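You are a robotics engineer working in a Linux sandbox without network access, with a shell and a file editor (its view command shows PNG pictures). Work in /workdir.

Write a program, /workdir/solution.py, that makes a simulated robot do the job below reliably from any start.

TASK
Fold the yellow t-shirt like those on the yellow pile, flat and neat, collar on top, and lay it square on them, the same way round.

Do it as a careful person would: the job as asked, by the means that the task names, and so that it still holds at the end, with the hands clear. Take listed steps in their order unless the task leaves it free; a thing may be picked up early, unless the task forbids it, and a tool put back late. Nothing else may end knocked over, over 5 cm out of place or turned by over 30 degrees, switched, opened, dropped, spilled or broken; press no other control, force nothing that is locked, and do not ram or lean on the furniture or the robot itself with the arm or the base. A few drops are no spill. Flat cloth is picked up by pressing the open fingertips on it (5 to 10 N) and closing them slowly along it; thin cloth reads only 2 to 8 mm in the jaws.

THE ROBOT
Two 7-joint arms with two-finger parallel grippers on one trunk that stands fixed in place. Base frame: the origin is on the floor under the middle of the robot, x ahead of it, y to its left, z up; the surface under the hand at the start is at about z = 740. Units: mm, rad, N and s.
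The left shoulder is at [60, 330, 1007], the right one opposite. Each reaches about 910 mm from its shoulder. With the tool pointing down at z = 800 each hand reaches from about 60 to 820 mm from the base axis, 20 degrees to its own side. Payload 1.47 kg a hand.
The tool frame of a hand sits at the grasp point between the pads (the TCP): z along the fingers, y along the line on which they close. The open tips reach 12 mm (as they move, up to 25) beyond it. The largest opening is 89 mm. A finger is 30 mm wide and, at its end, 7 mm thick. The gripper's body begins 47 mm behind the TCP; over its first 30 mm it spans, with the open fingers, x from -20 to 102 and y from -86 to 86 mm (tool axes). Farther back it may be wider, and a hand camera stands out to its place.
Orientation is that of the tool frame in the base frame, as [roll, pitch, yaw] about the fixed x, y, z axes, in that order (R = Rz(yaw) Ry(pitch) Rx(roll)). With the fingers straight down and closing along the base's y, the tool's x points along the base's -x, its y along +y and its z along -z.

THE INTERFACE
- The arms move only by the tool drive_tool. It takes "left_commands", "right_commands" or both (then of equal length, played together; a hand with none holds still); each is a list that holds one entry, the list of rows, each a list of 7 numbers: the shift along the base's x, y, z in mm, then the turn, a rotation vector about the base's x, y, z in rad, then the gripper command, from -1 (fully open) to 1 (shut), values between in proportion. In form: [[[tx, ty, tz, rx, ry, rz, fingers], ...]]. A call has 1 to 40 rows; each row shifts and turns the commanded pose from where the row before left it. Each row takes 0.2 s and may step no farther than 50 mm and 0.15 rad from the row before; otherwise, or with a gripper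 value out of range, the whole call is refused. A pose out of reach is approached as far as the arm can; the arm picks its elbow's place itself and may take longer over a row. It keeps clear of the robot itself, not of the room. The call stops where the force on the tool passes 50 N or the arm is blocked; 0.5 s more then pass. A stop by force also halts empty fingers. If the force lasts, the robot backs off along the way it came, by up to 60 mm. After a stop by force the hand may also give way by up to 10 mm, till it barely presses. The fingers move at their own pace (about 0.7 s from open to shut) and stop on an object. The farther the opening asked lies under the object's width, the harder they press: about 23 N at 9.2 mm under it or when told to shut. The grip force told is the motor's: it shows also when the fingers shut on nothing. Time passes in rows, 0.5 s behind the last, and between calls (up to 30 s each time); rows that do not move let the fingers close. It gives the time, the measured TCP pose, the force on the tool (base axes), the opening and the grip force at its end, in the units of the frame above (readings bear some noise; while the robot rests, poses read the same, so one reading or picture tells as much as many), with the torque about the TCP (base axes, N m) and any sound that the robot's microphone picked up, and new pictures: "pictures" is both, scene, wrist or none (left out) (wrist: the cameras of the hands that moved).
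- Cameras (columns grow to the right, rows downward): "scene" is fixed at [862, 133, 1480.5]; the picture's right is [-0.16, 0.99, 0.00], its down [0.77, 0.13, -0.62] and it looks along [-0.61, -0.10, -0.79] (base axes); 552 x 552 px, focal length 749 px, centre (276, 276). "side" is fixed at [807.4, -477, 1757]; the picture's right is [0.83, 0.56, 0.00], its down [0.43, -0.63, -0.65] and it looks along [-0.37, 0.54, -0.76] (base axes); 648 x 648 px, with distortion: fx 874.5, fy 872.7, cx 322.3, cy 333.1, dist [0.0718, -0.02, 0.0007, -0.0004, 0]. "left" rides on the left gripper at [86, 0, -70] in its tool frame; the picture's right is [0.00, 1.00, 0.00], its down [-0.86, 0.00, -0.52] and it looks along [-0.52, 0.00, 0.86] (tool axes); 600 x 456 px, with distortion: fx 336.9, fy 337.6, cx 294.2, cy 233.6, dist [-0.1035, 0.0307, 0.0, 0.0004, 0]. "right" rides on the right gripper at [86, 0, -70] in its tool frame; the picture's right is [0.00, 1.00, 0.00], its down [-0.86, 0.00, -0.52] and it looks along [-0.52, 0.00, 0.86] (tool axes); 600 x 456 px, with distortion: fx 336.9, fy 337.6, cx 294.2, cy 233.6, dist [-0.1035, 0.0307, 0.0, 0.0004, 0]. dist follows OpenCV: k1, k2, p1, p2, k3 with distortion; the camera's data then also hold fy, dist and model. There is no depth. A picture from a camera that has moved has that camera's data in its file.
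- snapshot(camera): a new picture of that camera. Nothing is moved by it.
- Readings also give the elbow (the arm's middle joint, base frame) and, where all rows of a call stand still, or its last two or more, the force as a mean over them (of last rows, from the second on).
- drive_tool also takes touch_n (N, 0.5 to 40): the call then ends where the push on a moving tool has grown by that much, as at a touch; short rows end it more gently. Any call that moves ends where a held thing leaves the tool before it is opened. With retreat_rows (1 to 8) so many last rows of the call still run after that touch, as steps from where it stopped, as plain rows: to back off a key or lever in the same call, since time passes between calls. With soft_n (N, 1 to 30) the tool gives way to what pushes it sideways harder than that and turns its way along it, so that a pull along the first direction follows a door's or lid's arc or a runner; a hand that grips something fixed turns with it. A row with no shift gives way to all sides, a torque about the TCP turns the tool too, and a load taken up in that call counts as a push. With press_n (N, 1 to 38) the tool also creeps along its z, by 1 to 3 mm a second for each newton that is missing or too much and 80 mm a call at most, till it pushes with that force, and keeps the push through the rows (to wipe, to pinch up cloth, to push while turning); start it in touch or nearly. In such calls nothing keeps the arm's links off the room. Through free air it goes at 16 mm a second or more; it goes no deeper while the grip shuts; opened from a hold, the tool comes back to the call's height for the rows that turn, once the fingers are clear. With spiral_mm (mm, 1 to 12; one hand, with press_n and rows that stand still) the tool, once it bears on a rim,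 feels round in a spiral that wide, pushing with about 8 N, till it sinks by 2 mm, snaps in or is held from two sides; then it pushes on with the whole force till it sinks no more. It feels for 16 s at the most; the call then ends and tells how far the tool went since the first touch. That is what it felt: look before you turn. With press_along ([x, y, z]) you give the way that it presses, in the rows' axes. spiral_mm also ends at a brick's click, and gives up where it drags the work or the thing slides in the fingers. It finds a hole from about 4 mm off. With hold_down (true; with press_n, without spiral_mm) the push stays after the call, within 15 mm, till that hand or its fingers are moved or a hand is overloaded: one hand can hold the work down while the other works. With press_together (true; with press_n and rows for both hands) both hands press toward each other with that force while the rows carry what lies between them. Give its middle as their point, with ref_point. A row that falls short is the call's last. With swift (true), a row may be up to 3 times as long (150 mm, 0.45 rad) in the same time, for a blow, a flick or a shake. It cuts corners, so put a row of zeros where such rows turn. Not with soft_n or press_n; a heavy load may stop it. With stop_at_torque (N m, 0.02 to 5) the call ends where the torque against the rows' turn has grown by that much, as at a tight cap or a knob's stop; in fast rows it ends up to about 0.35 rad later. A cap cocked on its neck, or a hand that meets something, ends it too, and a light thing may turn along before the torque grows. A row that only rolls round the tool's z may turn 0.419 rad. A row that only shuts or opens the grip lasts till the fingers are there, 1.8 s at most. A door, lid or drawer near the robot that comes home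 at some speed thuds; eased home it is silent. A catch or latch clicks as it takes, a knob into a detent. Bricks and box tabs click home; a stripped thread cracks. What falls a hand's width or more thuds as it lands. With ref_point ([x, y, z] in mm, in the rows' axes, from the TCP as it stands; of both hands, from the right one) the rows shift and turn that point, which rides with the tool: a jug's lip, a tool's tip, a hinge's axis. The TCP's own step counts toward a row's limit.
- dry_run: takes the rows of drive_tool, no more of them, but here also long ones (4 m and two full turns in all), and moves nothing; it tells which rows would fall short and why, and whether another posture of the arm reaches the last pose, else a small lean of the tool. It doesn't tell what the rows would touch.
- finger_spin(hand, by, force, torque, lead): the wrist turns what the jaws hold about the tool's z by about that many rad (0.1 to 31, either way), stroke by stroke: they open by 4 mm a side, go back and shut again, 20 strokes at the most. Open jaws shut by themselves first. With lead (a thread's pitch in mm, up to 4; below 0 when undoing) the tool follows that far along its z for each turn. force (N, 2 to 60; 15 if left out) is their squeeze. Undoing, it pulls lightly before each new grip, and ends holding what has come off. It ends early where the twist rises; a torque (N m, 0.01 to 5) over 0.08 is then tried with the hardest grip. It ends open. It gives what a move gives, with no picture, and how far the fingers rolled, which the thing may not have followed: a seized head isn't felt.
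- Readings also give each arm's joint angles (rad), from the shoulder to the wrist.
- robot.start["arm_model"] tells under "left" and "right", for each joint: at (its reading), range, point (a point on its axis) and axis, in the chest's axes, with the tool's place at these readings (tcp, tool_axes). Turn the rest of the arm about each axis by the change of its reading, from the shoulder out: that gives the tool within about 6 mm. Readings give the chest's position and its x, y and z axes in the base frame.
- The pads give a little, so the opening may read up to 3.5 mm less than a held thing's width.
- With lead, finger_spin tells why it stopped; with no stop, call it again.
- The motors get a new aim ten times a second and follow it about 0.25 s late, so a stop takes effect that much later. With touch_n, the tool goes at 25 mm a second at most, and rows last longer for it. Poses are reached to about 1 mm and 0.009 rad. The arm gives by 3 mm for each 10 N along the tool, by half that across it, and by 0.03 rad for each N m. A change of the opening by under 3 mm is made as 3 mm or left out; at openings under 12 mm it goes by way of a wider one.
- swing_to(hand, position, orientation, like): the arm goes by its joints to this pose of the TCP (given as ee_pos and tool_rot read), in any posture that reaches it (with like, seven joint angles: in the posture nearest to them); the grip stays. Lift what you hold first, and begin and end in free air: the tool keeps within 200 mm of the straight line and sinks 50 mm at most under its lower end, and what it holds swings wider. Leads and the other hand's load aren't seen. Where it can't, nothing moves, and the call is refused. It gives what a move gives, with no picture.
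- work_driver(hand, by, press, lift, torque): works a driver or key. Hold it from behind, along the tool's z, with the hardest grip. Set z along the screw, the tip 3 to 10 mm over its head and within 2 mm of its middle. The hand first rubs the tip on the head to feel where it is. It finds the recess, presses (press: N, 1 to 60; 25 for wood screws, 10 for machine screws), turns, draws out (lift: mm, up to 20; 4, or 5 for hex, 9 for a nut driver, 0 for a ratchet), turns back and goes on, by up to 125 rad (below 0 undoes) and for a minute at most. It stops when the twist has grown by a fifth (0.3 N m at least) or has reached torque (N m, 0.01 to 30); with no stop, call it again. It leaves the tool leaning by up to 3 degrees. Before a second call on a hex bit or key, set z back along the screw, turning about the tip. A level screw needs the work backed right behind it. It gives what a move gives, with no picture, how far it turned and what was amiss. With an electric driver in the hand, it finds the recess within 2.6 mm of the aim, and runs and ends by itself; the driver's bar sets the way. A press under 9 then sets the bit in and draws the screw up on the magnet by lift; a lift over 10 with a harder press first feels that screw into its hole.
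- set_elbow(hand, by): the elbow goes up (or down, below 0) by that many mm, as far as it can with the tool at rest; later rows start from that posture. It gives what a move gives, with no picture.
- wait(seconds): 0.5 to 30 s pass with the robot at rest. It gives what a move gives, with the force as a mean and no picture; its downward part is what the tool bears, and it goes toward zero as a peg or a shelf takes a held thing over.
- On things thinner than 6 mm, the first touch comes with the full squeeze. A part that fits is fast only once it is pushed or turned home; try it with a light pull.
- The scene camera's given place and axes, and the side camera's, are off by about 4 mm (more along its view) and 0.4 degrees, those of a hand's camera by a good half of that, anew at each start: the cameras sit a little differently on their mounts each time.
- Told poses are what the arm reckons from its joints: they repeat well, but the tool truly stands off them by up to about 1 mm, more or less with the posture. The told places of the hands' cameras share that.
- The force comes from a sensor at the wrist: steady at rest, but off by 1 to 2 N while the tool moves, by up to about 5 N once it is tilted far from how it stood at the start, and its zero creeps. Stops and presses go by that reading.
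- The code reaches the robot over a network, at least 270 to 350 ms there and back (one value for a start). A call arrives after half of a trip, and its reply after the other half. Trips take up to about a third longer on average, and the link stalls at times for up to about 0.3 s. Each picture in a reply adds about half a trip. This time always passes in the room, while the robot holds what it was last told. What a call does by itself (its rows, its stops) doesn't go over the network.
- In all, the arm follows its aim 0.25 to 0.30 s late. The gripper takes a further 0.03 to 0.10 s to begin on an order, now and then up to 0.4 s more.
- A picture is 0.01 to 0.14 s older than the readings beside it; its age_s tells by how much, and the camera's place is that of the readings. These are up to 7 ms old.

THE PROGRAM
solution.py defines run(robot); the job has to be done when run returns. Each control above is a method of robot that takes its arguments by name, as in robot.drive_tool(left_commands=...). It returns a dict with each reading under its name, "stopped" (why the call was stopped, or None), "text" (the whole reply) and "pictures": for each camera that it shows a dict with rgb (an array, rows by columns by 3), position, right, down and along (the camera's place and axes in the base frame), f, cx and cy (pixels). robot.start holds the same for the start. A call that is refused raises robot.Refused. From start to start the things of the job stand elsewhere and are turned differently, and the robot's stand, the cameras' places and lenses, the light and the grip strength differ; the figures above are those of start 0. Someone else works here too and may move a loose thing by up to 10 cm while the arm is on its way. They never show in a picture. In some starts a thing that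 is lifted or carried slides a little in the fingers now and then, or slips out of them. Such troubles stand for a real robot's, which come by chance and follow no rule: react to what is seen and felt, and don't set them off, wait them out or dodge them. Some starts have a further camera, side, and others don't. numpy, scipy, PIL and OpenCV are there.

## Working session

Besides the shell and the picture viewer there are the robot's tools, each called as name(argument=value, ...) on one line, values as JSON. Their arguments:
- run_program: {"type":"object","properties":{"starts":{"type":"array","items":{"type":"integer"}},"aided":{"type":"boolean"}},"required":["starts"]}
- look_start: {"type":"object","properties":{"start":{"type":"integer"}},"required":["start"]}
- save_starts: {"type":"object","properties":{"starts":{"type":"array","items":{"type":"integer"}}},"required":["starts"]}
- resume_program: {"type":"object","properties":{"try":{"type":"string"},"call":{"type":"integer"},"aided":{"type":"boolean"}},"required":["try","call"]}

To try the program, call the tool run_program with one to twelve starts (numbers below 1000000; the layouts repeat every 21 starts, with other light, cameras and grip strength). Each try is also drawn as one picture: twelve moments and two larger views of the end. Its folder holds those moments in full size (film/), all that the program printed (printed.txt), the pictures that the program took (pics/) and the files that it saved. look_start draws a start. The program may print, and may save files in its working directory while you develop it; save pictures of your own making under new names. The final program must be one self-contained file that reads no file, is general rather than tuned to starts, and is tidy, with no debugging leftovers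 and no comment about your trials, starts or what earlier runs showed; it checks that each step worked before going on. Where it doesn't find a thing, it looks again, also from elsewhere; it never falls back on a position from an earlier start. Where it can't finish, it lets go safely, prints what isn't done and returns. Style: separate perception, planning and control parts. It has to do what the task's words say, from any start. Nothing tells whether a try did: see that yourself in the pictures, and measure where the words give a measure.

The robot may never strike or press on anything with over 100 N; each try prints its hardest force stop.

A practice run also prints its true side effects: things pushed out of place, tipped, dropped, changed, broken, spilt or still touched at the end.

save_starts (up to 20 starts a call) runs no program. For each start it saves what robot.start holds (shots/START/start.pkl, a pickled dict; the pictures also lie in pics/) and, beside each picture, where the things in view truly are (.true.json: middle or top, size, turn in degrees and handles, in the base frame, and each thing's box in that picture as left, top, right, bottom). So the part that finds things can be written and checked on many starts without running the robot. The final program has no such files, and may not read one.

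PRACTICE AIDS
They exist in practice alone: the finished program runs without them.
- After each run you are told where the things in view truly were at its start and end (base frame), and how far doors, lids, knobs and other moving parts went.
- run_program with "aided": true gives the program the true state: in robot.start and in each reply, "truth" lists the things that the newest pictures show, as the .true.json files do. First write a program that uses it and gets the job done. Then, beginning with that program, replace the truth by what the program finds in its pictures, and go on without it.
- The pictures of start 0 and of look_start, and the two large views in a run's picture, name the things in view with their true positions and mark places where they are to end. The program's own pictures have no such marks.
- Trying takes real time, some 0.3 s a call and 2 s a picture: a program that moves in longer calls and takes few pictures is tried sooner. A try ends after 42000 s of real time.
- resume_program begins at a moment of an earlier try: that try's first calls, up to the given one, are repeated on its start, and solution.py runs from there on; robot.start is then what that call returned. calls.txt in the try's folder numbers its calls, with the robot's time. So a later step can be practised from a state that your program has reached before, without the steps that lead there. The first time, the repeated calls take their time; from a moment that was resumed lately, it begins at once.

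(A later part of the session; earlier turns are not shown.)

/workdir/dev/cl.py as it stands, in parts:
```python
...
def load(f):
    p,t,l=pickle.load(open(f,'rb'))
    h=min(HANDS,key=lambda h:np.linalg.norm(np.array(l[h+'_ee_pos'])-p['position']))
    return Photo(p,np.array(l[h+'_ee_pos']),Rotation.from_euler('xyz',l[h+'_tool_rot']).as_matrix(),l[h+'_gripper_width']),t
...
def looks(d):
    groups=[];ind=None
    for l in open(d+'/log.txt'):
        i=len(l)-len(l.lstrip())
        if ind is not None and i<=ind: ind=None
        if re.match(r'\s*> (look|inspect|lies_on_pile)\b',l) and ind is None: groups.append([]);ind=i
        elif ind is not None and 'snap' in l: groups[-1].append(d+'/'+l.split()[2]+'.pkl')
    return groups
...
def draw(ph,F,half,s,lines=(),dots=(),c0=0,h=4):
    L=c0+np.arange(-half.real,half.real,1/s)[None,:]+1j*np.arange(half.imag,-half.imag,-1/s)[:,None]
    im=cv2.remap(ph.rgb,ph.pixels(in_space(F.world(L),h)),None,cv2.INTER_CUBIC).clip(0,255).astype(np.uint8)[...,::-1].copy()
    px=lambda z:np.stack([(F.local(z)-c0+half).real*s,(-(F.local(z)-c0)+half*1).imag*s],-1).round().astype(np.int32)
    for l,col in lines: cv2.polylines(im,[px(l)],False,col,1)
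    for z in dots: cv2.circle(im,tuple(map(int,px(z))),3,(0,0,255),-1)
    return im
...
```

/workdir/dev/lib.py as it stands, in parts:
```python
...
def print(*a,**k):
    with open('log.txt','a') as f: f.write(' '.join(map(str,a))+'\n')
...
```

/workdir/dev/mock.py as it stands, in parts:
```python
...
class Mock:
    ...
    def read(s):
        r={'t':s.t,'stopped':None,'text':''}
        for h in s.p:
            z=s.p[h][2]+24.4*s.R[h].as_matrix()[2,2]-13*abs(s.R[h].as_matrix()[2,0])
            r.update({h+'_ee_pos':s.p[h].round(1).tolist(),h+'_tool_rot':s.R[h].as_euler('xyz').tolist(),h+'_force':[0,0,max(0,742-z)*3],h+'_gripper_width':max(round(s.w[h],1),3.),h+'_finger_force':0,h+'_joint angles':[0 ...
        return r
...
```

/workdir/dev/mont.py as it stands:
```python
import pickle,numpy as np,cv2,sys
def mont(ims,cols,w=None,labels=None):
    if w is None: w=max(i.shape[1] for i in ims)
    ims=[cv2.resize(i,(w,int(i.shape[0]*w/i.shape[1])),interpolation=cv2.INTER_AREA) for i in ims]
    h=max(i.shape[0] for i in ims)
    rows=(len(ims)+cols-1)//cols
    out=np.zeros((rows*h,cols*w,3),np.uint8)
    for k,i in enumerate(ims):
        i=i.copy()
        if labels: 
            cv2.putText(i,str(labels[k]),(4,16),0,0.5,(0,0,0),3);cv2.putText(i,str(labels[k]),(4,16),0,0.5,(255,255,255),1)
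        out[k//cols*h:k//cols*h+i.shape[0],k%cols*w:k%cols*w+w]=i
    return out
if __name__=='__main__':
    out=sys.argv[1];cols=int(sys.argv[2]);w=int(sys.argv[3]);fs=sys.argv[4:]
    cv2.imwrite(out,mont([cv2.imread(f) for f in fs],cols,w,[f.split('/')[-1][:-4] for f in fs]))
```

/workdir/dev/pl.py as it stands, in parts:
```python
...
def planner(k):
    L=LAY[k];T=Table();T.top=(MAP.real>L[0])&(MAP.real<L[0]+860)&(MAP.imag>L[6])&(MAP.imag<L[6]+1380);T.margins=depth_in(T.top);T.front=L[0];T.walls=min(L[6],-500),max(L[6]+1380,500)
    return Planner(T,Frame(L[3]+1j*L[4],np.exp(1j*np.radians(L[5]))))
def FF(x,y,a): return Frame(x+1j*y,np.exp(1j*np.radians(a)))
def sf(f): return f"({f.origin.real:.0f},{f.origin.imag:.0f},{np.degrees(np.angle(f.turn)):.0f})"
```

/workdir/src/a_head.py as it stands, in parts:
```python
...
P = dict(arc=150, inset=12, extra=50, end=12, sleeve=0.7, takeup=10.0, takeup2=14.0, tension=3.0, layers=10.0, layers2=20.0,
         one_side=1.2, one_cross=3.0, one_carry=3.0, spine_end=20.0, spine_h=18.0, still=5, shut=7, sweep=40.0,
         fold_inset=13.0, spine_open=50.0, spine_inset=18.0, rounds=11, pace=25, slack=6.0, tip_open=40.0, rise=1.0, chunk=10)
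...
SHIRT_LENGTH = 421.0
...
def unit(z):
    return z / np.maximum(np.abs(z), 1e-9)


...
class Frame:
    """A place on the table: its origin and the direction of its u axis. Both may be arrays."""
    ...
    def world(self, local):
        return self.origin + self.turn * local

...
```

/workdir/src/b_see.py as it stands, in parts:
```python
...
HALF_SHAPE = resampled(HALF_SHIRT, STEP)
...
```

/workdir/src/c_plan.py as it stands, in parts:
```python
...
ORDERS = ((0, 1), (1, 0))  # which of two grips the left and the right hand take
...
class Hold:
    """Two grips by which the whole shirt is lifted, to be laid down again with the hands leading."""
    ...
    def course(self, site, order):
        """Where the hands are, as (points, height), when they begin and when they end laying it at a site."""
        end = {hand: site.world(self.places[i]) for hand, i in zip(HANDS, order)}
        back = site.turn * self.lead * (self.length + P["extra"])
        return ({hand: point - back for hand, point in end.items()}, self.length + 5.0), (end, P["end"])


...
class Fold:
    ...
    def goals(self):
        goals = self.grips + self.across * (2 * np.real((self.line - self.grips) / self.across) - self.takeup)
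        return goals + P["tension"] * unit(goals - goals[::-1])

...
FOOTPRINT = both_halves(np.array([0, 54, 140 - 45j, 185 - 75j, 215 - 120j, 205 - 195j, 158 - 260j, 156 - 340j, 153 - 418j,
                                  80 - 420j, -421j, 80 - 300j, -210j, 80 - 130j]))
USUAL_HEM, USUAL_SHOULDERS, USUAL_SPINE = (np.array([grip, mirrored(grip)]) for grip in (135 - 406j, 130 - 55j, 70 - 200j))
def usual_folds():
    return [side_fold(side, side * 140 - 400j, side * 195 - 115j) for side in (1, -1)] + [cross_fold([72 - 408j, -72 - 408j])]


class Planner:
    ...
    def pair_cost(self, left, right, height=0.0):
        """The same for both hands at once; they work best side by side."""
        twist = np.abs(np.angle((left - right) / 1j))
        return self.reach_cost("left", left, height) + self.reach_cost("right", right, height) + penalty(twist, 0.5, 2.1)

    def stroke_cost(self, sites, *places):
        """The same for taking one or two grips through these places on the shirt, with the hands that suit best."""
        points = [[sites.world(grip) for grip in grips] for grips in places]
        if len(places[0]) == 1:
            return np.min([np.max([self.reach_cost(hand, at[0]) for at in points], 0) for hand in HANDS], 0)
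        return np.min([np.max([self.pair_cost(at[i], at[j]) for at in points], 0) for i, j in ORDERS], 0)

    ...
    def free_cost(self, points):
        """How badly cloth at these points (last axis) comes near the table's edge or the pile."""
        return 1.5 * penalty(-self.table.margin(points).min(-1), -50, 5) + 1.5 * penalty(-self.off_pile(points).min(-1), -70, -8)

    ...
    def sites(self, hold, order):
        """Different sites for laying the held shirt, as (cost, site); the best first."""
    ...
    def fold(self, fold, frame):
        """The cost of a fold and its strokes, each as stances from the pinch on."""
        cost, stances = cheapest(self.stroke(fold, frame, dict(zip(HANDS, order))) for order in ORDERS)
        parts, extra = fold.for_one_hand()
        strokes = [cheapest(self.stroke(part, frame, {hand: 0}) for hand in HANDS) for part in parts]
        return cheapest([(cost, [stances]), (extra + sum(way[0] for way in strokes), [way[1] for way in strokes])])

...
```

```bash
cd /workdir && cut -c1-230 runs/015_start12/log.txt | tail -32; cut -c1-230 runs/015_start18/log.txt | grep -v "^  File\|^    " | tail -22
```

```text
< find_pile True
pile F[(593,58) -78]
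#8 drive10 t=15.5/11 l:[553.9 148.8 993.3]F[-0.9 -0.6  0.3]w88.8 J[ 0.2 -0.   1.   1.2] ey309 r:[ 357.6 -329.8 1145.4]F[0.  0.5 0.1]w88.8 J[-0.  -0.   1.6  0. ] ey-338  
#9 drive7 t=17.8/13 l:[563.3 196.5 927.6]F[ 0.  -0.3  0.1]w88.8 J[0.1 0.2 0.9 1.9] ey313 r:[ 357.6 -329.8 1145.4]F[ 0.1 -0.4  0.1]w88.8 J[-0.  -0.   1.6  0. ] ey-338  
#10 drive2 t=19.1/14 l:[562.2 195.  869. ]F[ 0.2 -0.1  0.7]w88.8 J[0.1 0.2 0.8 1.9] ey309  
#11 drive9 t=21.8/18 l:[562.6 196.3 756.3]F[ 0.3 -0.3  0.1]w88.8 J[0.1 0.2 0.5 1.8] ey300  
#12 drive40 t=30.7/36 l:[603.    4.8 756.4]F[-0.5  0.2  0.2]w88.8 J[0.1 0.1 0.7 2.2] ey220  
#13 drive7 t=33.0/40 l:[609.4 -29.  756.6]F[ 0.   0.1 -0.2]w88.8 J[0.  0.1 0.7 2.2] ey204  
pushed False
#14 drive7 t=35.5/42 l:[604.5  -5.1 876.7]F[ 0.  -0.4 -0.3]w88.8 J[0.1 0.1 0.9 2.3] ey233  
> find_pile
  #15 drive10 t=39.2/44 l:[ 415.6  252.1 1083.6]F[-0.1 -0.3  0.2]w88.8 J[-0.  -0.   1.4  0.6] ey353 r:[ 529.1 -196.9 1099.6]F[-0.2  0.1  0.5]w88.8 J[0.1 0.  1.1 0. ] ey-325  
  #16 drive3 t=41.0/45 l:[ 357.8  329.9 1145.7]F[ 0.1 -0.2  0.2]w88.8 J[-0.2 -0.1  1.6  0.1] ey382 r:[ 580.  -156.1 1085.8]F[-0.2 -0.4  0.2]w88.8 J[ 0.1  0.   1.  -0. ] ey-315  
  #17 drive1 t=42.8/46 r:[ 580.7 -155.4 1085.3]F[-0.3 -0.3  0.2]w88.8 J[0.1 0.  1.  0. ] ey-315  
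  #18 snap p04_right open=0.24
< find_pile True
pile F[(632,-129) -79] meant (635,-137)
#19 drive10 t=47.2/49 l:[ 356.7  330.4 1145.7]F[-0.5 -0.3  0.2]w88.8 J[-0.2 -0.1  1.6  0.1] ey382 r:[ 641.1 -239.   964.8]F[-0.1  0.  -0.1]w88.8 J[0.  0.1 1.2 1.1] ey-310  
#20 drive3 t=48.8/51 l:[ 357.   330.4 1145.5]F[-0.3 -0.4  0.2]w88.8 J[-0.2 -0.1  1.6  0.1] ey382 r:[ 659.2 -267.3  928.2]F[-0.2  0.3  0.5]w88.8 J[-0.1  0.2  1.2  1.4] ey-316  
#21 drive2 t=50.9/52 r:[ 658.9 -267.8  867.1]F[-0.2 -0.1  0.2]w88.8 J[-0.   0.2  1.1  1.3] ey-314  
#22 drive8 t=53.3/53 r:[ 659.8 -267.4  757.8]F[-0.2  0.   0.2]w88.8 J[-0.   0.2  0.8  1.3] ey-310  
#23 drive40 t=62.2/65 r:[623.9 -75.4 757.4]F[-0.2 -1.2  0.1]w88.8 J[-0.   0.2  0.8  1.6] ey-240  
#24 drive7 t=64.5/68 r:[617.1 -41.4 757.9]F[-0.5 -0.4  0.1]w88.8 J[-0.   0.2  0.8  1.7] ey-227  
pushed False
#25 drive7 t=67.0/70 r:[622.1 -66.7 877.9]F[0.  0.1 0.2]w88.8 J[-0.   0.2  1.   1.7] ey-250  
> find_pile
  #26 drive10 t=70.7/72 l:[ 525.3  114.5 1091.2]F[-0.7 -0.6  0.2]w88.8 J[-0. -0.  1.  0.] ey326 r:[ 382.5 -304.2 1120.9]F[-0.3 -0.1  0. ]w88.8 J[-0.2 -0.1  1.5  0.3] ey-373  
  #27 drive1 t=71.8/73 l:[ 542.9   92.9 1085.4]F[-0.3 -0.7  0.8]w88.8 J[-0. -0.  1.  0.] ey316 r:[ 357.5 -329.3 1144.9]F[-1.5 -0.2  0.4]w88.8 J[-0.2 -0.1  1.6  0.2] ey-384  
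  #28 drive1 t=72.9/74 l:[ 542.9   93.3 1085.3]F[-0.5 -0.6  0.4]w88.8 J[-0. -0.  1.  0.] ey316  
  #29 snap p05_left open=0.24
< find_pile True
pile F[(590,60) -77] meant (594,67)
#12 drive26 t=28.2/25 r:[ 654.1 -591.6  757.9]F[ 0.  -0.7  0.2]w88.7 J[-0.3  0.5  1.   1.3] ey-404  
pushed False
#13 drive7 t=30.6/27 r:[ 641.1 -614.3  877.4]F[0.2 0.  0.2]w88.7 J[-0.4  0.4  1.2  1.4] ey-405  
> find_pile
  #14 drive10 t=33.6/28 l:[ 357.1  329.9 1144.9]F[ 0.3 -0.2  0.1]w88.7 J[-0.  -0.   1.6  0. ] ey337 r:[ 634.9 -513.5 1023.1]F[ 0.3  0.1 -0.1]w88.7 J[-0.3  0.   0.9  0.4] ey-351  
  #15 drive4 t=35.3/30 l:[ 357.1  330.  1145.1]F[0.3 0.1 0.2]w88.7 J[-0.  -0.   1.6  0. ] ey337 r:[ 631.  -476.3 1081.3]F[ 0.3  0.3 -0.3]w88.7 J[-0.2  0.   0.9 -0. ] ey-344  
  #16 drive1 t=36.4/30 r:[ 630.6 -476.3 1081.7]F[ 0.4  0.  -0.4]w88.7 J[-0.2  0.   0.9 -0. ] ey-344  
  #17 snap p04_right open=0.24
< find_pile True
pile F[(704,-491) -115] meant (709,-497)
#18 drive10 t=40.1/33 l:[ 357.1  330.2 1145.1]F[ 0.1 -0.3 -0.3]w88.7 J[-0.  -0.   1.6  0. ] ey337 r:[ 751.2 -373.9  941.9]F[0.2 0.1 0.3]w88.7 J[-0.1 -0.1  1.6 -1. ] ey-336  
#19 drive1 t=41.2/34 l:[ 357.2  329.9 1145.1]F[ 0.3 -0.2 -0.2]w88.7 J[-0.  -0.   1.6  0. ] ey337 r:[ 751.1 -374.1  942.1]F[-0.1  0.1  0.2]w88.7 J[-0.  -0.1  1.6 -1. ] ey-336  right hand out of reach, approached as far as the arm c
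#20 swing0 t=43.4/35 l:[ 357.5  329.8 1145.1]F[ 0.5 -0.3  0.2]w88.7 J[ 0.4  0.3  1.6 -0.4] ey199  
#21 swing0 t=46.6/37 r:[ 357.1 -330.1 1145.3]F[ 0.2  0.  -0.1]w88.7 J[ 0.4  0.3  1.6 -0.4] ey-199  
Traceback (most recent call last):
<run_path>.Setback: the right hand fell short of its goal

During handling of the above exception, another exception occurred:

Traceback (most recent call last):
Refused: it found no way there; nothing moved
```

View /workdir/runs/015_start12/film.png

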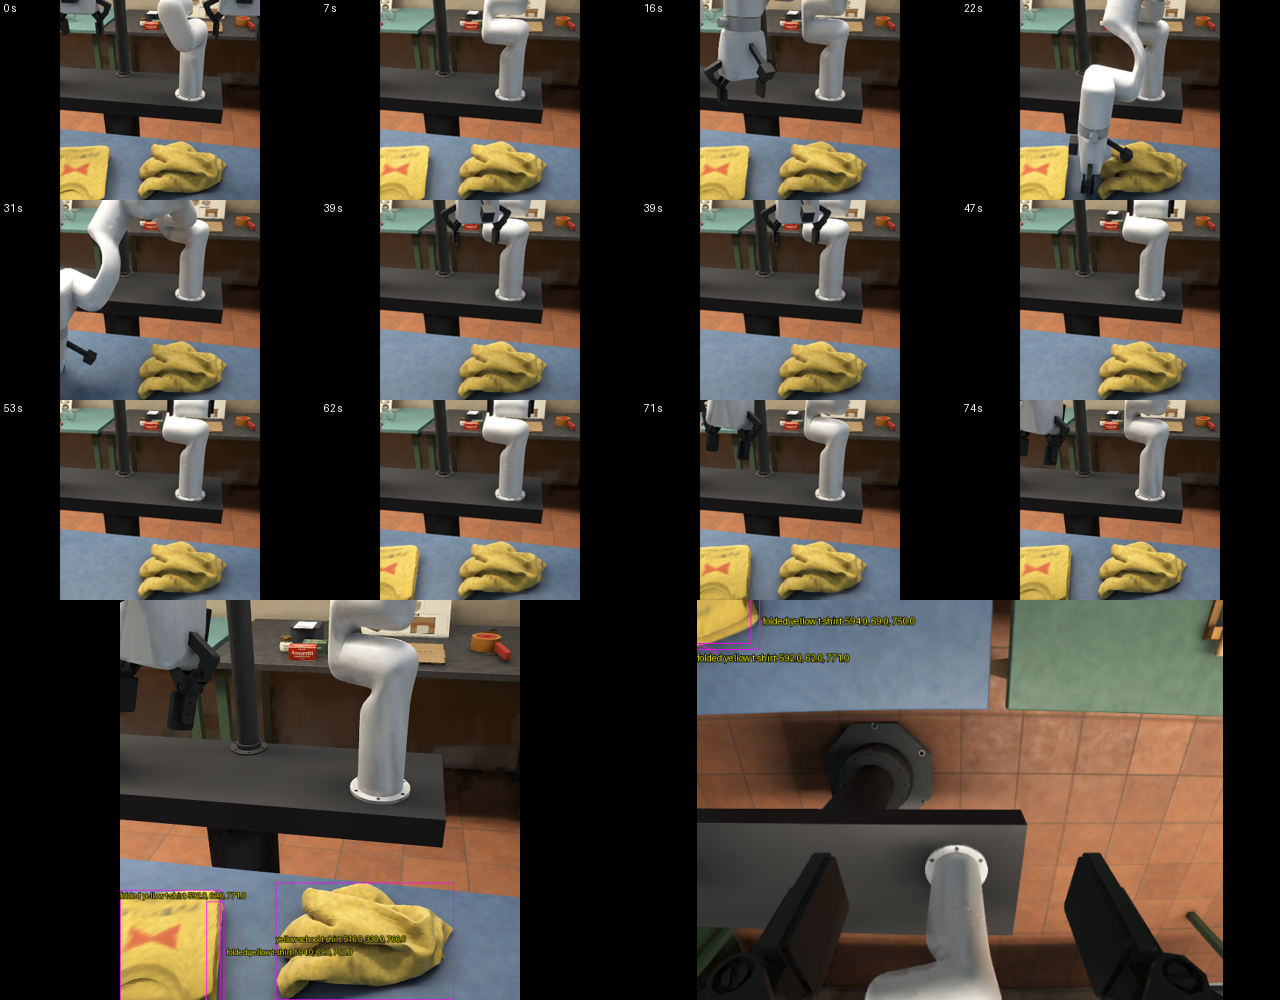

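```bash
cd /workdir && cat dev/pl.py dev/feas.py dev/msum.sh; sed -n 1,200p dev/mock.py; cat /tmp/cache.out; grep -n "swivel" -h runs/014_start*/log.txt | awk '{print $NF}' | tr '\n' ' ' | cut -c1-900
```

```text
exec(open('dev/cl.py').read())
from mock import LAY
def planner(k):
    L=LAY[k];T=Table();T.top=(MAP.real>L[0])&(MAP.real<L[0]+860)&(MAP.imag>L[6])&(MAP.imag<L[6]+1380);T.margins=depth_in(T.top);T.front=L[0];T.walls=min(L[6],-500),max(L[6]+1380,500)
    return Planner(T,Frame(L[3]+1j*L[4],np.exp(1j*np.radians(L[5]))))
def FF(x,y,a): return Frame(x+1j*y,np.exp(1j*np.radians(a)))
def sf(f): return f"({f.origin.real:.0f},{f.origin.imag:.0f},{np.degrees(np.angle(f.turn)):.0f})"
exec(open('dev/cl.py').read())
from mock import LAY
x,y,t=(a.ravel() for a in np.meshgrid(np.arange(220,960,10),np.arange(-600,800,10),np.exp(1j*np.radians(np.arange(0,360,5)))))
O=x+1j*y
half=np.array([0,54,140-45j,185-75j,205-120j,195-195j,157-200j,155-260j,155-320j,155-370j,153-418j,80-420j,-421j,-210j,80-130j,80-300j])
FP=np.concatenate([half,mirrored(half)])
def R(h,p): return np.abs(p-SHOULDERS[h])
def two(a,b,hi=0):
    tw=np.abs(np.angle((a-b)/1j))
    return np.where((tw<2.1)&(a.real>230)&(b.real>230)&(R('left',a)>280)&(R('right',b)>280),np.maximum(R('left',a),R('right',b))-hi,9999)
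for k,L in LAY.items():
    pile=Frame(L[3]+1j*L[4],np.exp(1j*np.radians(L[5])))
    ok=np.ones(len(O),bool);o,tt=O,t
    for p in FP:
        w=o+tt*p;l=pile.local(w);d=np.hypot(np.maximum(abs(l.real)-95,0),np.maximum(abs(l.imag)-115,0))
        m=(d>15)&(w.real>L[0]+(5 if abs(p.real)<170 else -10))&(w.imag>L[6]+5)&(w.imag<L[6]+1370);o,tt=o[m],tt[m]
    W=lambda p:o+tt*p
    lay=np.minimum(*[np.maximum(two(W(s*135-406j),W(-s*135-406j)),two(W(s*135+20j),W(-s*135+20j),50)) for s in(1,-1)])
    def f2(a,b,c,d): return np.minimum(np.maximum(two(W(a),W(b)),two(W(c),W(d))),np.maximum(two(W(b),W(a)),two(W(d),W(c))))
    def f1(a,b,c,d): return np.maximum(*[np.minimum(*[np.maximum(R(h,W(p)),R(h,W(q))) for h in HANDS]) for p,q in((a,c),(b,d))])
    S=[(s*180-90j,s*140-400j,s*4-90j,s*44-400j) for s in(1,-1)];X=(72-408j,-72-408j,72-60j,-72-60j)
    s2=[f2(*a) for a in S];s1=[f1(*a) for a in S];x2=f2(*X);x1=f1(*X)
    def best(*a):
        c=np.max(a,0);i=np.argmin(c);return f"{c[i]:4.0f} ({o[i].real:.0f},{o[i].imag:.0f},{np.degrees(np.angle(tt[i])):.0f})".ljust(22)
    print(f"{k:2d}",'all2',best(lay,*s2,x2),'oneside1',best(lay,np.minimum(*s2),*s1,x2),'sides1',best(lay,*s1,x2),'all1',best(lay,*s1,x1),'hand',best(lay,*s2,x2,two(W(70-210j),W(-70-210j))))
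for k in ${@:-$(seq 0 19)}; do echo -n "$k: "; grep -E "way |tips |folds|delivery|!!|Error|> fetch|top " /tmp/mock/$k/log.txt | sed -E 's/^ +//; s/way //; s/shoulders/sh/; s/delivery /d/; s/folds /f/; s/([0-9]\.[0-9])[0-9]+/\1/g' | tr '\n' ';' | cut -c1-400; echo; done
"""Kinematic stand-in for the robot: catches coding errors and tries the planner. The cloth is a picture that a script replaces."""
import sys,pickle,os,numpy as np,cv2
from scipy.spatial.transform import Rotation as Rot
LAY={0:(370,549,94,739,-244,-61,-626),1:(270,412,-12,474,-332,-69,-760),2:(270,519,5,520,-234,-65,-636),3:(420,612,36,668,-254,-64,-686),4:(416,685,267,666,-83,-121,-376),5:(320,529,17,649,-370,-73,-690),6:(318,506,222,587,-122,-121,-432),7:(270,425,92,571,-250,-73,-640),8:(315,528,194,523,-263,-105,-540),9:(370,514,199,553,-150,-75,-400),10:(268,499,291,518,-25,-88,-378),11:(275,523,223,532,-122,-69,-420),12:(366,516,330,594,60,-78,-378),13:(220,393,39,519,-392,-64,-674),14:(270,454,303,582,-54,-115,-380),15:(220,413,165,578,-73,-56,-474),16:(215,391,120,521,-201,-95,-600),17:(222,389,-152,585,-488,-118,-882),18:(416,619,-165,660,-584,-120,-878),19:(422,660,253,668,37,-114,-378)}
class Refused(Exception): pass
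class Mock:
    Refused=Refused
    def __init__(s,k,g):
        s.g=g;s.L=LAY[k];s.start=pickle.load(open(f'/workdir/shots/{k}/start.pkl','rb'));s.start.pop('truth',None)
        s.p={h:np.array(s.start[h+'_ee_pos']) for h in('left','right')};s.R={h:Rot.from_euler('xyz',s.start[h+'_tool_rot']) for h in s.p};s.w={h:88.7 for h in s.p};s.t=0
        s.pile=g['Frame'](s.L[3]+1j*s.L[4],np.exp(1j*np.radians(s.L[5])))
        s.poly=s.L[1]+1j*s.L[2]+np.exp(-1j*.9)*np.array([141,100*np.exp(.5j),75j,138*np.exp(2.63j),85*np.exp(3.3j),112*np.exp(-2.8j),112*np.exp(-2.6j),108*np.exp(-2.3j),106*np.exp(-1.4j),90*np.exp(-1j),113*np.exp(-.62j),100*np.exp(-.4j),140*np.exp(-.15j)])
        s.bow=None;s.packet=None
    def read(s):
        r={'t':s.t,'stopped':None,'text':''}
        for h in s.p:
            z=s.p[h][2]+24.4*s.R[h].as_matrix()[2,2]-13*abs(s.R[h].as_matrix()[2,0])
            r.update({h+'_ee_pos':s.p[h].round(1).tolist(),h+'_tool_rot':s.R[h].as_euler('xyz').tolist(),h+'_force':[0,0,max(0,742-z)*3],h+'_gripper_width':max(round(s.w[h],1),3.),h+'_finger_force':0,h+'_joint angles':[0]*7,h+'_elbow':[60,330 if h=='left' else -330,1300]})
        return r
    def swing_to(s,hand,position,orientation,like=None): s.p[hand]=np.array(position);s.R[hand]=Rot.from_euler('xyz',orientation);s.t+=3;return s.read()
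    def wait(s,seconds): s.t+=seconds;return s.read()
    def drive_tool(s,**k):
        n=set()
        if k.get('touch_n')==2.4:
            m=(s.p['left']+s.p['right'])/2;s.p['left']=m+[0,202,0];s.p['right']=m-[0,202,0];return dict(s.read(),stopped='touch')
        for h in s.p:
            for r in k.get(h+'_commands',[[]])[0]:
                assert np.linalg.norm(r[:3])<=50 and np.linalg.norm(r[3:6])<=.15 and abs(r[6])<=1,r
                s.p[h]=s.p[h]+r[:3];s.R[h]=Rot.from_rotvec(r[3:6])*s.R[h];s.w[h]=(1-r[6])*44.5
            if h+'_commands' in k: n.add(len(k[h+'_commands'][0]))
        assert len(n)==1 and 1<=max(n)<=40
        s.t+=.2*max(n)+.8;return s.read()
    def snapshot(s,camera):
        if camera=='scene': return {'pictures':{camera:{}}}
        R=s.R[camera].as_matrix();pic=dict(position=s.p[camera]+R@[86,0,-70],right=R@[0,1,0],down=R@[-.856,0,-.517],along=R@[-.517,0,.856],f=337.,cx=300.,cy=228.)
        def px(z,h):
            d=np.stack([z.real,z.imag,0*z.real+740+h],-1)-pic['position'];zz=np.maximum(d@pic['along'],20)
            return np.stack([d@pic['right']/zz*337+300,d@pic['down']/zz*337+228],-1).round().astype(np.int32)
        im=np.zeros((456,600,3),np.uint8);u,v=np.meshgrid((np.arange(600)-300)/337,(np.arange(456)-228)/337)
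        r=u[...,None]*pic['right']+v[...,None]*pic['down']+pic['along'];P=pic['position']+r*((740-pic['position'][2])/np.minimum(r[...,2:],-1e-3))
        im[:]=(200,120,80);im[(P[...,0]>s.L[0])&(P[...,0]<s.L[0]+860)&(P[...,1]>s.L[6])&(P[...,1]<s.L[6]+1380)]=(100,130,170)
        Y=(220,185,80);bow=np.array([0+3j,34+24j,34-24j,-3j,-34-24j,-34+24j])*.88+0j
        def folded(F,h):
            cv2.fillPoly(im,[px(F.world(s.g['box'](89+108j)),h)],Y);cv2.fillPoly(im,[px(F.world(bow-5-11j),h)],(220,100,70));cv2.fillPoly(im,[px(F.world(s.g['box'](45+5j)-65j),h)],(150,140,90))
        cv2.fillPoly(im,[px(s.pile.world(s.g['box'](89+108j)),0)],Y);folded(s.pile,41)
        if s.packet is not None: folded(s.packet,60)
        elif s.poly is not None: cv2.fillPoly(im,[px(s.poly,4)],Y)
        if s.bow is not None: cv2.fillPoly(im,[px(s.bow.world(bow-117j),4)],(220,100,70))
        pic['rgb']=im;return {'pictures':{camera:pic},'stopped':None,'text':''}
if __name__=='__main__':
    src=open('/workdir/solution.py').read();script=open('/workdir/dev/mock_script.py').read()
    for k in map(int,sys.argv[1:]):
        os.makedirs(f'/tmp/mock/{k}',exist_ok=True);os.chdir(f'/tmp/mock/{k}');os.system('rm -f *')
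        g={'__name__':'__main__'};exec(compile(src,'solution.py','exec'),g);m=Mock(k,g);g['M']=m;exec(script,g);import time;t0=time.time();g['run'](m);print(k,'cpu',round(time.time()-t0),'t',round(m.t),open('log.txt').read().count('!!'),'setbacks')
183
148.22 22.12 -164.50 -70.59 -112.81 -54.14 -132.77 -64.72 179.16 30.14 -126.62 -59.79 193.38 36.55 -138.82 -83.52 -142.16 -85.17 -124.34 -45.01 -74.35 -29.32 110.29 63.11 118.17 113.16 161.70 41.65 -118.18 -14.44 -130.81 -60.67 -54.41 -54.41 129.68 60.93 146.39 55.24 -113.03 -42.19 -131.21 -56.22 -55.74 -55.97 130.49 62.54 148.69 63.77 -132.81 -65.63 -59.74 -59.74 110.05 59.89 197.57 68.47 -141.84 -57.24 157.75 66.43 -120.29 -18.59 -71.87 -28.81 57.24 24.28 44.90 44.90 50.75 49.69 65.56 11.69 40.62 40.62 80.36 34.51 65.86 38.65 90.89 60.75 65.02 65.02 59.76 59.76 59.88 59.88 118.02 63.26 -116.50 -38.39 94.42 24.24 103.43 71.26 -127.65 -25.90 127.92 61.12 116.26 52.89 196.09 68.03 -48.74 -48.74 -54.28 -54.28 133.94 30.07 -49.69 -49.69 137.85 32.44 -53.36 -53.36 174.50 14.92 -170.89 -55.47 154.14 52.93 -134.31 -41.34 141.75 66.47 131.28 34.01 134.93 14.17 -137.33 -35.60 135.42 37.82 -131.9
```

```bash
cd /workdir && grep -n -B8 -A3 "fell short" runs/014_start10/log.txt | cut -c1-420 | head -24
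```

```text
125-  > shake_out
126-    > take {l:P[(775,258) h0 yaw-17 lean0.35@-17] r:P[(368,383) h0 yaw28 lean0.50@28]} 40.00 8.00
127-      #85 drive10 t=202.8/2435 l:[ 664.8  294.4 1052.5]F[0.3 0.4 0.1]w40.3 J[-0.3  0.1  0.9 -0.2] ey311 r:[ 357.1   86.3 1023.2]F[-0.2 -0.3  0.5]w40.3 J[1.3 0.3 0.9 0.5] ey-240  
128-      swivel 110.29
129-      #86 set_e0 t=204.2/2436 r:[ 356.9   86.3 1023.7]F[ 0.  -0.2  0.4]w40.3 J[1.2 0.1 0.9 0.7] ey-271  right hand out of reach, approached as far as the arm can: row 1
130-      swivel 63.11
131-      #87 drive7 t=209.1/2440 l:[766.6 259.8 938.1]F[0.1 0.3 0. ]w40.3 J[ 1.  -0.8  1.   0.2] ey422 r:[358.2 376.6 940.2]F[ 0.2 -0.1  0.4]w40.3 J[ 0.8 -1.1  1.2  1.2] ey-99  
132-      #88 drive2 t=210.6/2441 l:[767.1 260.9 877.7]F[0.2 0.4 0.2]w40.3 J[ 1.  -0.9  0.9  0.2] ey432 r:[357.9 376.9 901.4]F[ 0.  -0.3  0.5]w40.3 J[ 0.8 -1.2  1.1  1.2] ey-97  right hand out of reach, approached as far as the arm can: row 2 (row 2: the arm would meet the other arm; short by 25.0 mm and 0.0 rad)
133:      !! take Setback('the right hand fell short of its goal')
134:    !! shake_out Setback('the right hand fell short of its goal')
135:  !! spread Setback('the right hand fell short of its goal')
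136-> let_go
137-> find_pile
138-  swivel 118.17
--
192-  > shake_out
193-    > take {l:P[(763,263) h0 yaw-18 lean0.35@-18] r:P[(380,384) h0 yaw27 lean0.65@27]} 40.00 8.00
194-      #117 drive10 t=273.0/2497 l:[ 660.8  297.  1051.3]F[ 0.  -0.1  0. ]w39.7 J[ 0.   0.1  0.9 -0.2] ey327 r:[ 362.7   85.5 1024.1]F[ 0.  -0.2  0.5]w40.0 J[1.3 0.4 0.8 0.4] ey-224  
195-      swivel 146.39
196-      #118 set_e0 t=274.7/2498 r:[ 362.7   85.7 1024.4]F[-0.1 -0.3  0.2]w40.0 J[ 1.  -0.1  0.8  0.7] ey-284  right hand out of reach, approached as far as the arm can: row 1
197-      swivel 55.24
198-      #119 drive7 t=278.6/2502 l:[754.8 265.8 937.5]F[0.3 0.  0.2]w39.7 J[ 0.7 -0.4  0.8  0. ] ey386 r:[366.2 364.7 941.5]F[ 0.2 -0.4  0.4]w40.0 J[ 0.8 -1.3  1.1  1.3] ey-122  right hand out of reach, approached as far as the arm can: row 7 (row 7: the arm would meet the other arm; short by 12.0 mm and 0.017 rad)
199-      #120 drive2 t=280.5/2504 l:[754.3 266.1 907.9]F[0.2 0.  0.5]w39.7 J[ 0.6 -0.4  0.8  0. ] ey388 r:[366.3 366.2 937.6]F[ 0.3 -0.3  0.5]w40.0 J[ 0.8 -1.3  1.1  1.3] ey-120  right hand out of reach, approached as far as the arm can: row 1 (row 1: the arm would meet the other arm; short by 29.0 mm and 0.0 rad)
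200:      !! take Setback('the left hand fell short of its goal')
```

```bash
cd /workdir && cat > dev/t9.py <<'E'
exec(open('dev/pl.py').read())
P.update(one_side=99,one_cross=99,one_carry=99)
at=75;place=HALF_SHAPE[at]-13j*unit(HALF_SHAPE[at+5]-HALF_SHAPE[at-5])
for k in (13,7,5,0,3):
    pl=planner(k);pl.pile=FF(1100,-600,-90)
    hold=Hold(None,np.array([1,-1])*(place.real+3)+1j*place.imag,1j,SHIRT_LENGTH+place.imag,FOOTPRINT,USUAL_HEM)
    out=[]
    for order in ORDERS:
        for n,(c,s) in enumerate(pl.sites(hold,order)):
            if n<7: out.append((c,order,s))
    print('front',pl.table.front)
    for c,order,s in sorted(out,key=lambda o:o[0])[:9]:
        st,en=hold.course(s,order);a=lambda v:float(np.round(v,1))
        q=[a(pl.pair_cost(*st[0].values(),st[1])),a(pl.pair_cost(*en[0].values())),a(pl.free_cost(s.world(FOOTPRINT)))]
        fq=[a(pl.stroke_cost(s,f.grips,f.goals())) for f in usual_folds()]
        fd=[a(pl.fold(f,s)[0]) for f in usual_folds()]
        print(f'  {c:.1f}',sf(s),order,'lay',q,'folds',fq,fd,'spine',a(pl.pair_cost(*s.world(USUAL_SPINE))),'hem',a(pl.stroke_cost(s,USUAL_HEM)))
E
python dev/t9.py
```

```text
front 220
  0.8 (320,-180,128) (0, 1) lay [0.2, 0.1, 0.0] folds [0.2, 0.2, 0.0] [0.2, 0.7, 1.4] spine 0.0 hem 0.1
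  0.8 (320,180,53) (0, 1) lay [0.2, 0.1, 0.0] folds [0.2, 0.2, 0.0] [0.7, 0.2, 1.4] spine 0.0 hem 0.1
  1.2 (380,-300,142) (0, 1) lay [0.3, 0.1, 0.0] folds [0.3, 0.3, 0.1] [0.5, 1.6, 1.4] spine 0.1 hem 0.1
  1.2 (380,300,38) (0, 1) lay [0.3, 0.1, 0.0] folds [0.3, 0.3, 0.1] [1.6, 0.5, 1.4] spine 0.1 hem 0.1
  1.2 (290,-60,105) (0, 1) lay [0.1, 0.2, 0.0] folds [0.4, 0.4, 0.0] [0.2, 0.6, 0.8] spine 0.0 hem 0.0
  1.2 (290,60,75) (0, 1) lay [0.1, 0.2, 0.0] folds [0.4, 0.4, 0.0] [0.6, 0.2, 0.8] spine 0.0 hem 0.0
  1.9 (395,-165,150) (0, 1) lay [0.8, 0.1, 0.0] folds [0.1, 0.0, 0.3] [0.2, 0.2, 1.3] spine 0.1 hem 0.5
  2.3 (635,195,-30) (1, 0) lay [0.2, 0.4, 0.0] folds [0.2, 0.1, 0.3] [1.1, 0.3, 0.9] spine 1.0 hem 0.1
  2.3 (635,-195,-150) (1, 0) lay [0.2, 0.4, 0.0] folds [0.1, 0.2, 0.3] [0.3, 1.1, 0.9] spine 1.0 hem 0.1
front 270
  1.4 (340,165,60) (0, 1) lay [0.3, 0.0, 0.1] folds [0.6, 0.2, 0.1] [1.5, 0.2, 1.3] spine 0.0 hem 0.1
  1.4 (340,-165,120) (0, 1) lay [0.3, 0.0, 0.1] folds [0.2, 0.6, 0.1] [0.2, 1.5, 1.3] spine 0.0 hem 0.1
  1.5 (385,300,45) (0, 1) lay [0.3, 0.0, 0.1] folds [0.7, 0.1, 0.1] [2.6, 0.2, 1.6] spine 0.0 hem 0.1
  1.5 (385,-300,135) (0, 1) lay [0.3, 0.0, 0.1] folds [0.1, 0.7, 0.1] [0.2, 2.6, 1.6] spine 0.0 hem 0.1
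  1.6 (325,0,90) (0, 1) lay [0.3, 0.0, 0.0] folds [0.6, 0.6, 0.1] [0.6, 0.6, 0.8] spine 0.0 hem 0.0
  1.9 (325,-30,112) (0, 1) lay [0.5, 0.2, 0.1] folds [0.3, 0.3, 0.2] [0.2, 0.5, 1.4] spine 0.0 hem 0.2
  1.9 (325,30,68) (0, 1) lay [0.5, 0.2, 0.1] folds [0.3, 0.3, 0.2] [0.5, 0.2, 1.4] spine 0.0 hem 0.2
  2.4 (625,-180,-158) (1, 0) lay [0.2, 0.5, 0.0] folds [0.2, 0.3, 0.3] [0.4, 1.4, 0.8] spine 0.8 hem 0.2
  2.4 (625,180,-22) (1, 0) lay [0.2, 0.5, 0.0] folds [0.3, 0.2, 0.3] [1.4, 0.4, 0.8] spine 0.8 hem 0.2
front 320
  2.3 (345,0,90) (0, 1) lay [0.4, 0.0, 0.4] folds [0.6, 0.6, 0.2] [0.7, 0.7, 0.9] spine 0.0 hem 0.1
  2.4 (375,-180,120) (0, 1) lay [0.5, 0.0, 0.4] folds [0.2, 0.9, 0.2] [0.2, 4.0, 1.7] spine 0.0 hem 0.2
  2.4 (375,180,60) (0, 1) lay [0.5, 0.0, 0.4] folds [0.9, 0.2, 0.2] [4.0, 0.2, 1.7] spine 0.0 hem 0.2
  2.6 (450,-315,142) (0, 1) lay [0.6, 0.1, 0.3] folds [0.1, 0.9, 0.2] [0.2, 99.5, 2.5] spine 0.1 hem 0.4
  2.6 (450,315,38) (0, 1) lay [0.6, 0.1, 0.3] folds [0.9, 0.1, 0.2] [99.5, 0.2, 2.5] spine 0.1 hem 0.4
  2.6 (615,-165,-165) (1, 0) lay [0.3, 0.6, 0.1] folds [0.1, 0.3, 0.4] [0.3, 1.3, 0.7] spine 0.7 hem 0.3
  2.6 (615,165,-15) (1, 0) lay [0.3, 0.6, 0.1] folds [0.3, 0.1, 0.4] [1.3, 0.3, 0.7] spine 0.7 hem 0.3
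  2.8 (540,360,15) (0, 1) lay [0.7, 0.3, 0.0] folds [0.4, 0.2, 0.4] [1.8, 0.3, 2.3] spine 0.3 hem 0.6
  2.8 (540,-360,165) (0, 1) lay [0.7, 0.3, 0.0] folds [0.2, 0.4, 0.4] [0.3, 1.8, 2.3] spine 0.3 hem 0.6
front 370
  3.4 (650,-150,-165) (1, 0) lay [0.3, 0.7, 0.4] folds [0.0, 0.6, 0.5] [0.2, 2.2, 0.7] spine 0.7 hem 0.3
  3.4 (650,150,-15) (1, 0) lay [0.3, 0.7, 0.4] folds [0.6, 0.0, 0.5] [2.2, 0.2, 0.7] spine 0.7 hem 0.3
  3.6 (620,-315,180) (0, 1) lay [1.1, 0.5, 0.1] folds [0.0, 0.3, 0.6] [0.1, 1.3, 3.5] spine 0.4 hem 0.5
  3.6 (620,315,0) (0, 1) lay [1.1, 0.5, 0.1] folds [0.3, 0.0, 0.6] [1.3, 0.1, 3.5] spine 0.4 hem 0.5
  3.8 (380,0,90) (0, 1) lay [0.8, 0.0, 0.8] folds [0.7, 0.7, 0.5] [1.1, 1.1, 1.7] spine 0.0 hem 0.3
  3.9 (545,360,23) (0, 1) lay [0.9, 0.2, 0.4] folds [0.9, 0.0, 0.4] [100.2, 0.2, 3.5] spine 0.2 hem 0.8
  3.9 (545,-360,158) (0, 1) lay [0.9, 0.2, 0.4] folds [0.0, 0.9, 0.4] [0.2, 100.2, 3.5] spine 0.2 hem 0.8
  4.2 (410,-135,120) (0, 1) lay [0.9, 0.0, 0.9] folds [0.2, 1.0, 0.5] [0.2, 3.5, 2.4] spine 0.0 hem 0.6
  4.2 (410,135,60) (0, 1) lay [0.9, 0.0, 0.9] folds [1.0, 0.2, 0.5] [3.5, 0.2, 2.4] spine 0.0 hem 0.6
front 420
  4.7 (670,150,-8) (1, 0) lay [0.4, 1.1, 0.4] folds [0.9, 0.0, 0.7] [inf, 0.1, 1.0] spine 0.7 hem 0.4
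  4.7 (670,-150,-173) (1, 0) lay [0.4, 1.1, 0.4] folds [0.0, 0.9, 0.7] [0.1, inf, 1.0] spine 0.7 hem 0.4
  4.8 (670,285,-8) (0, 1) lay [1.3, 0.8, 0.4] folds [0.5, 0.0, 0.8] [2.3, 0.1, 3.8] spine 0.6 hem 0.4
  4.8 (670,-285,-173) (0, 1) lay [1.3, 0.8, 0.4] folds [0.0, 0.5, 0.8] [0.1, 2.3, 3.8] spine 0.6 hem 0.4
  5.7 (595,360,15) (0, 1) lay [1.1, 0.3, 1.4] folds [1.0, 0.0, 0.6] [3.7, 0.6, 3.6] spine 0.3 hem 1.0
  5.7 (595,-360,165) (0, 1) lay [1.1, 0.3, 1.4] folds [0.0, 1.0, 0.6] [0.6, 3.7, 3.6] spine 0.3 hem 1.0
  6.4 (430,0,90) (0, 1) lay [1.5, 0.0, 0.8] folds [1.0, 1.0, 1.2] [2.1, 2.1, 3.6] spine 0.0 hem 0.8
  7.1 (430,-135,105) (0, 1) lay [1.3, 0.0, 1.5] folds [0.6, 2.0, 1.0] [0.6, 6.1, 3.1] spine 0.0 hem 0.7
  7.1 (430,135,75) (0, 1) lay [1.3, 0.0, 1.5] folds [2.0, 0.6, 1.0] [6.1, 0.6, 3.1] spine 0.0 hem 0.7
```

```bash
cd /workdir && cat > dev/ba.py <<'E'
"""ba.py RUN kind cols width [starts]: the looks before and after each pass of a kind (hem, shoulders, tips, fold), with the grips"""
exec(open('dev/cl.py').read())
run,kind,cols,w=sys.argv[1],sys.argv[2],int(sys.argv[3]),int(sys.argv[4]);only=sys.argv[5].split(',') if len(sys.argv)>5 else None
C=pickle.load(open('/tmp/looks.pkl','rb'));ims=[];lab=[]
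for d in sorted(glob.glob(f'runs/{run}_start*'),key=lambda s:int(s.split('start')[1])):
    s=d.split('start')[1]
    if only and s not in only: continue
    rounds=re.split(r'\n> look\b',open(d+'/log.txt').read())[1:]
    for k,r in enumerate(rounds):
        take=re.search(r'> take \{(.*)\}',r)
        if not take or '!! take' in r: continue
        ways=[(float(c),n) for n,c in re.findall(r'way (\w+) (\S+)',r)]
        chosen=re.search(r'chosen (\w+)',r)
        name='fold' if '> fold' in r and '< fold True' in r else 'tips' if '> shake_out' in r else chosen.group(1) if chosen else None
        P_=[(complex(int(x),int(y)),np.exp(1j*np.radians(int(a))),float(l)) for x,y,a,l in re.findall(r'P\[\((-?\d+),(-?\d+)\) h-?\d+ yaw(-?\d+) lean([\d.]+)',take.group(1))]
        a,b=f'{run}/{s}/{k}',f'{run}/{s}/{k+1}'
        if a not in C or b not in C: continue
        if name is None and ways:
            t=C[a][1];h=[complex(*q[:2]) for q in t['own_corners'][:2]]
            name='hem' if min(abs(P_[0][0]-x) for x in h)<70 else 'shoulders'
        if name!=kind: continue
        for n in (a,b):
            v,t,f=C[n];F=Frame(v['middle'],-1j);H=290
            lines=[(p+y*np.array([15+17j,-15+17j,-15-17j,15-17j,15+17j,15,35]),(255,0,0)) for p,y,l in P_] if n==a else []
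            ims.append(draw(load(f[0])[0],F,H+1j*H,w/2/H,lines));lab.append(n[4:]+(f" {t['lies_open']}" if t else '')+(' '+' '.join(f'{l:.1f}' for _,_,l in P_) if n==a else ''))
cv2.imwrite('view/a.png',mont(ims,cols,w,lab));print(len(ims)//2)
E
python dev/ba.py 014 shoulders 6 320
```

```text
13
```

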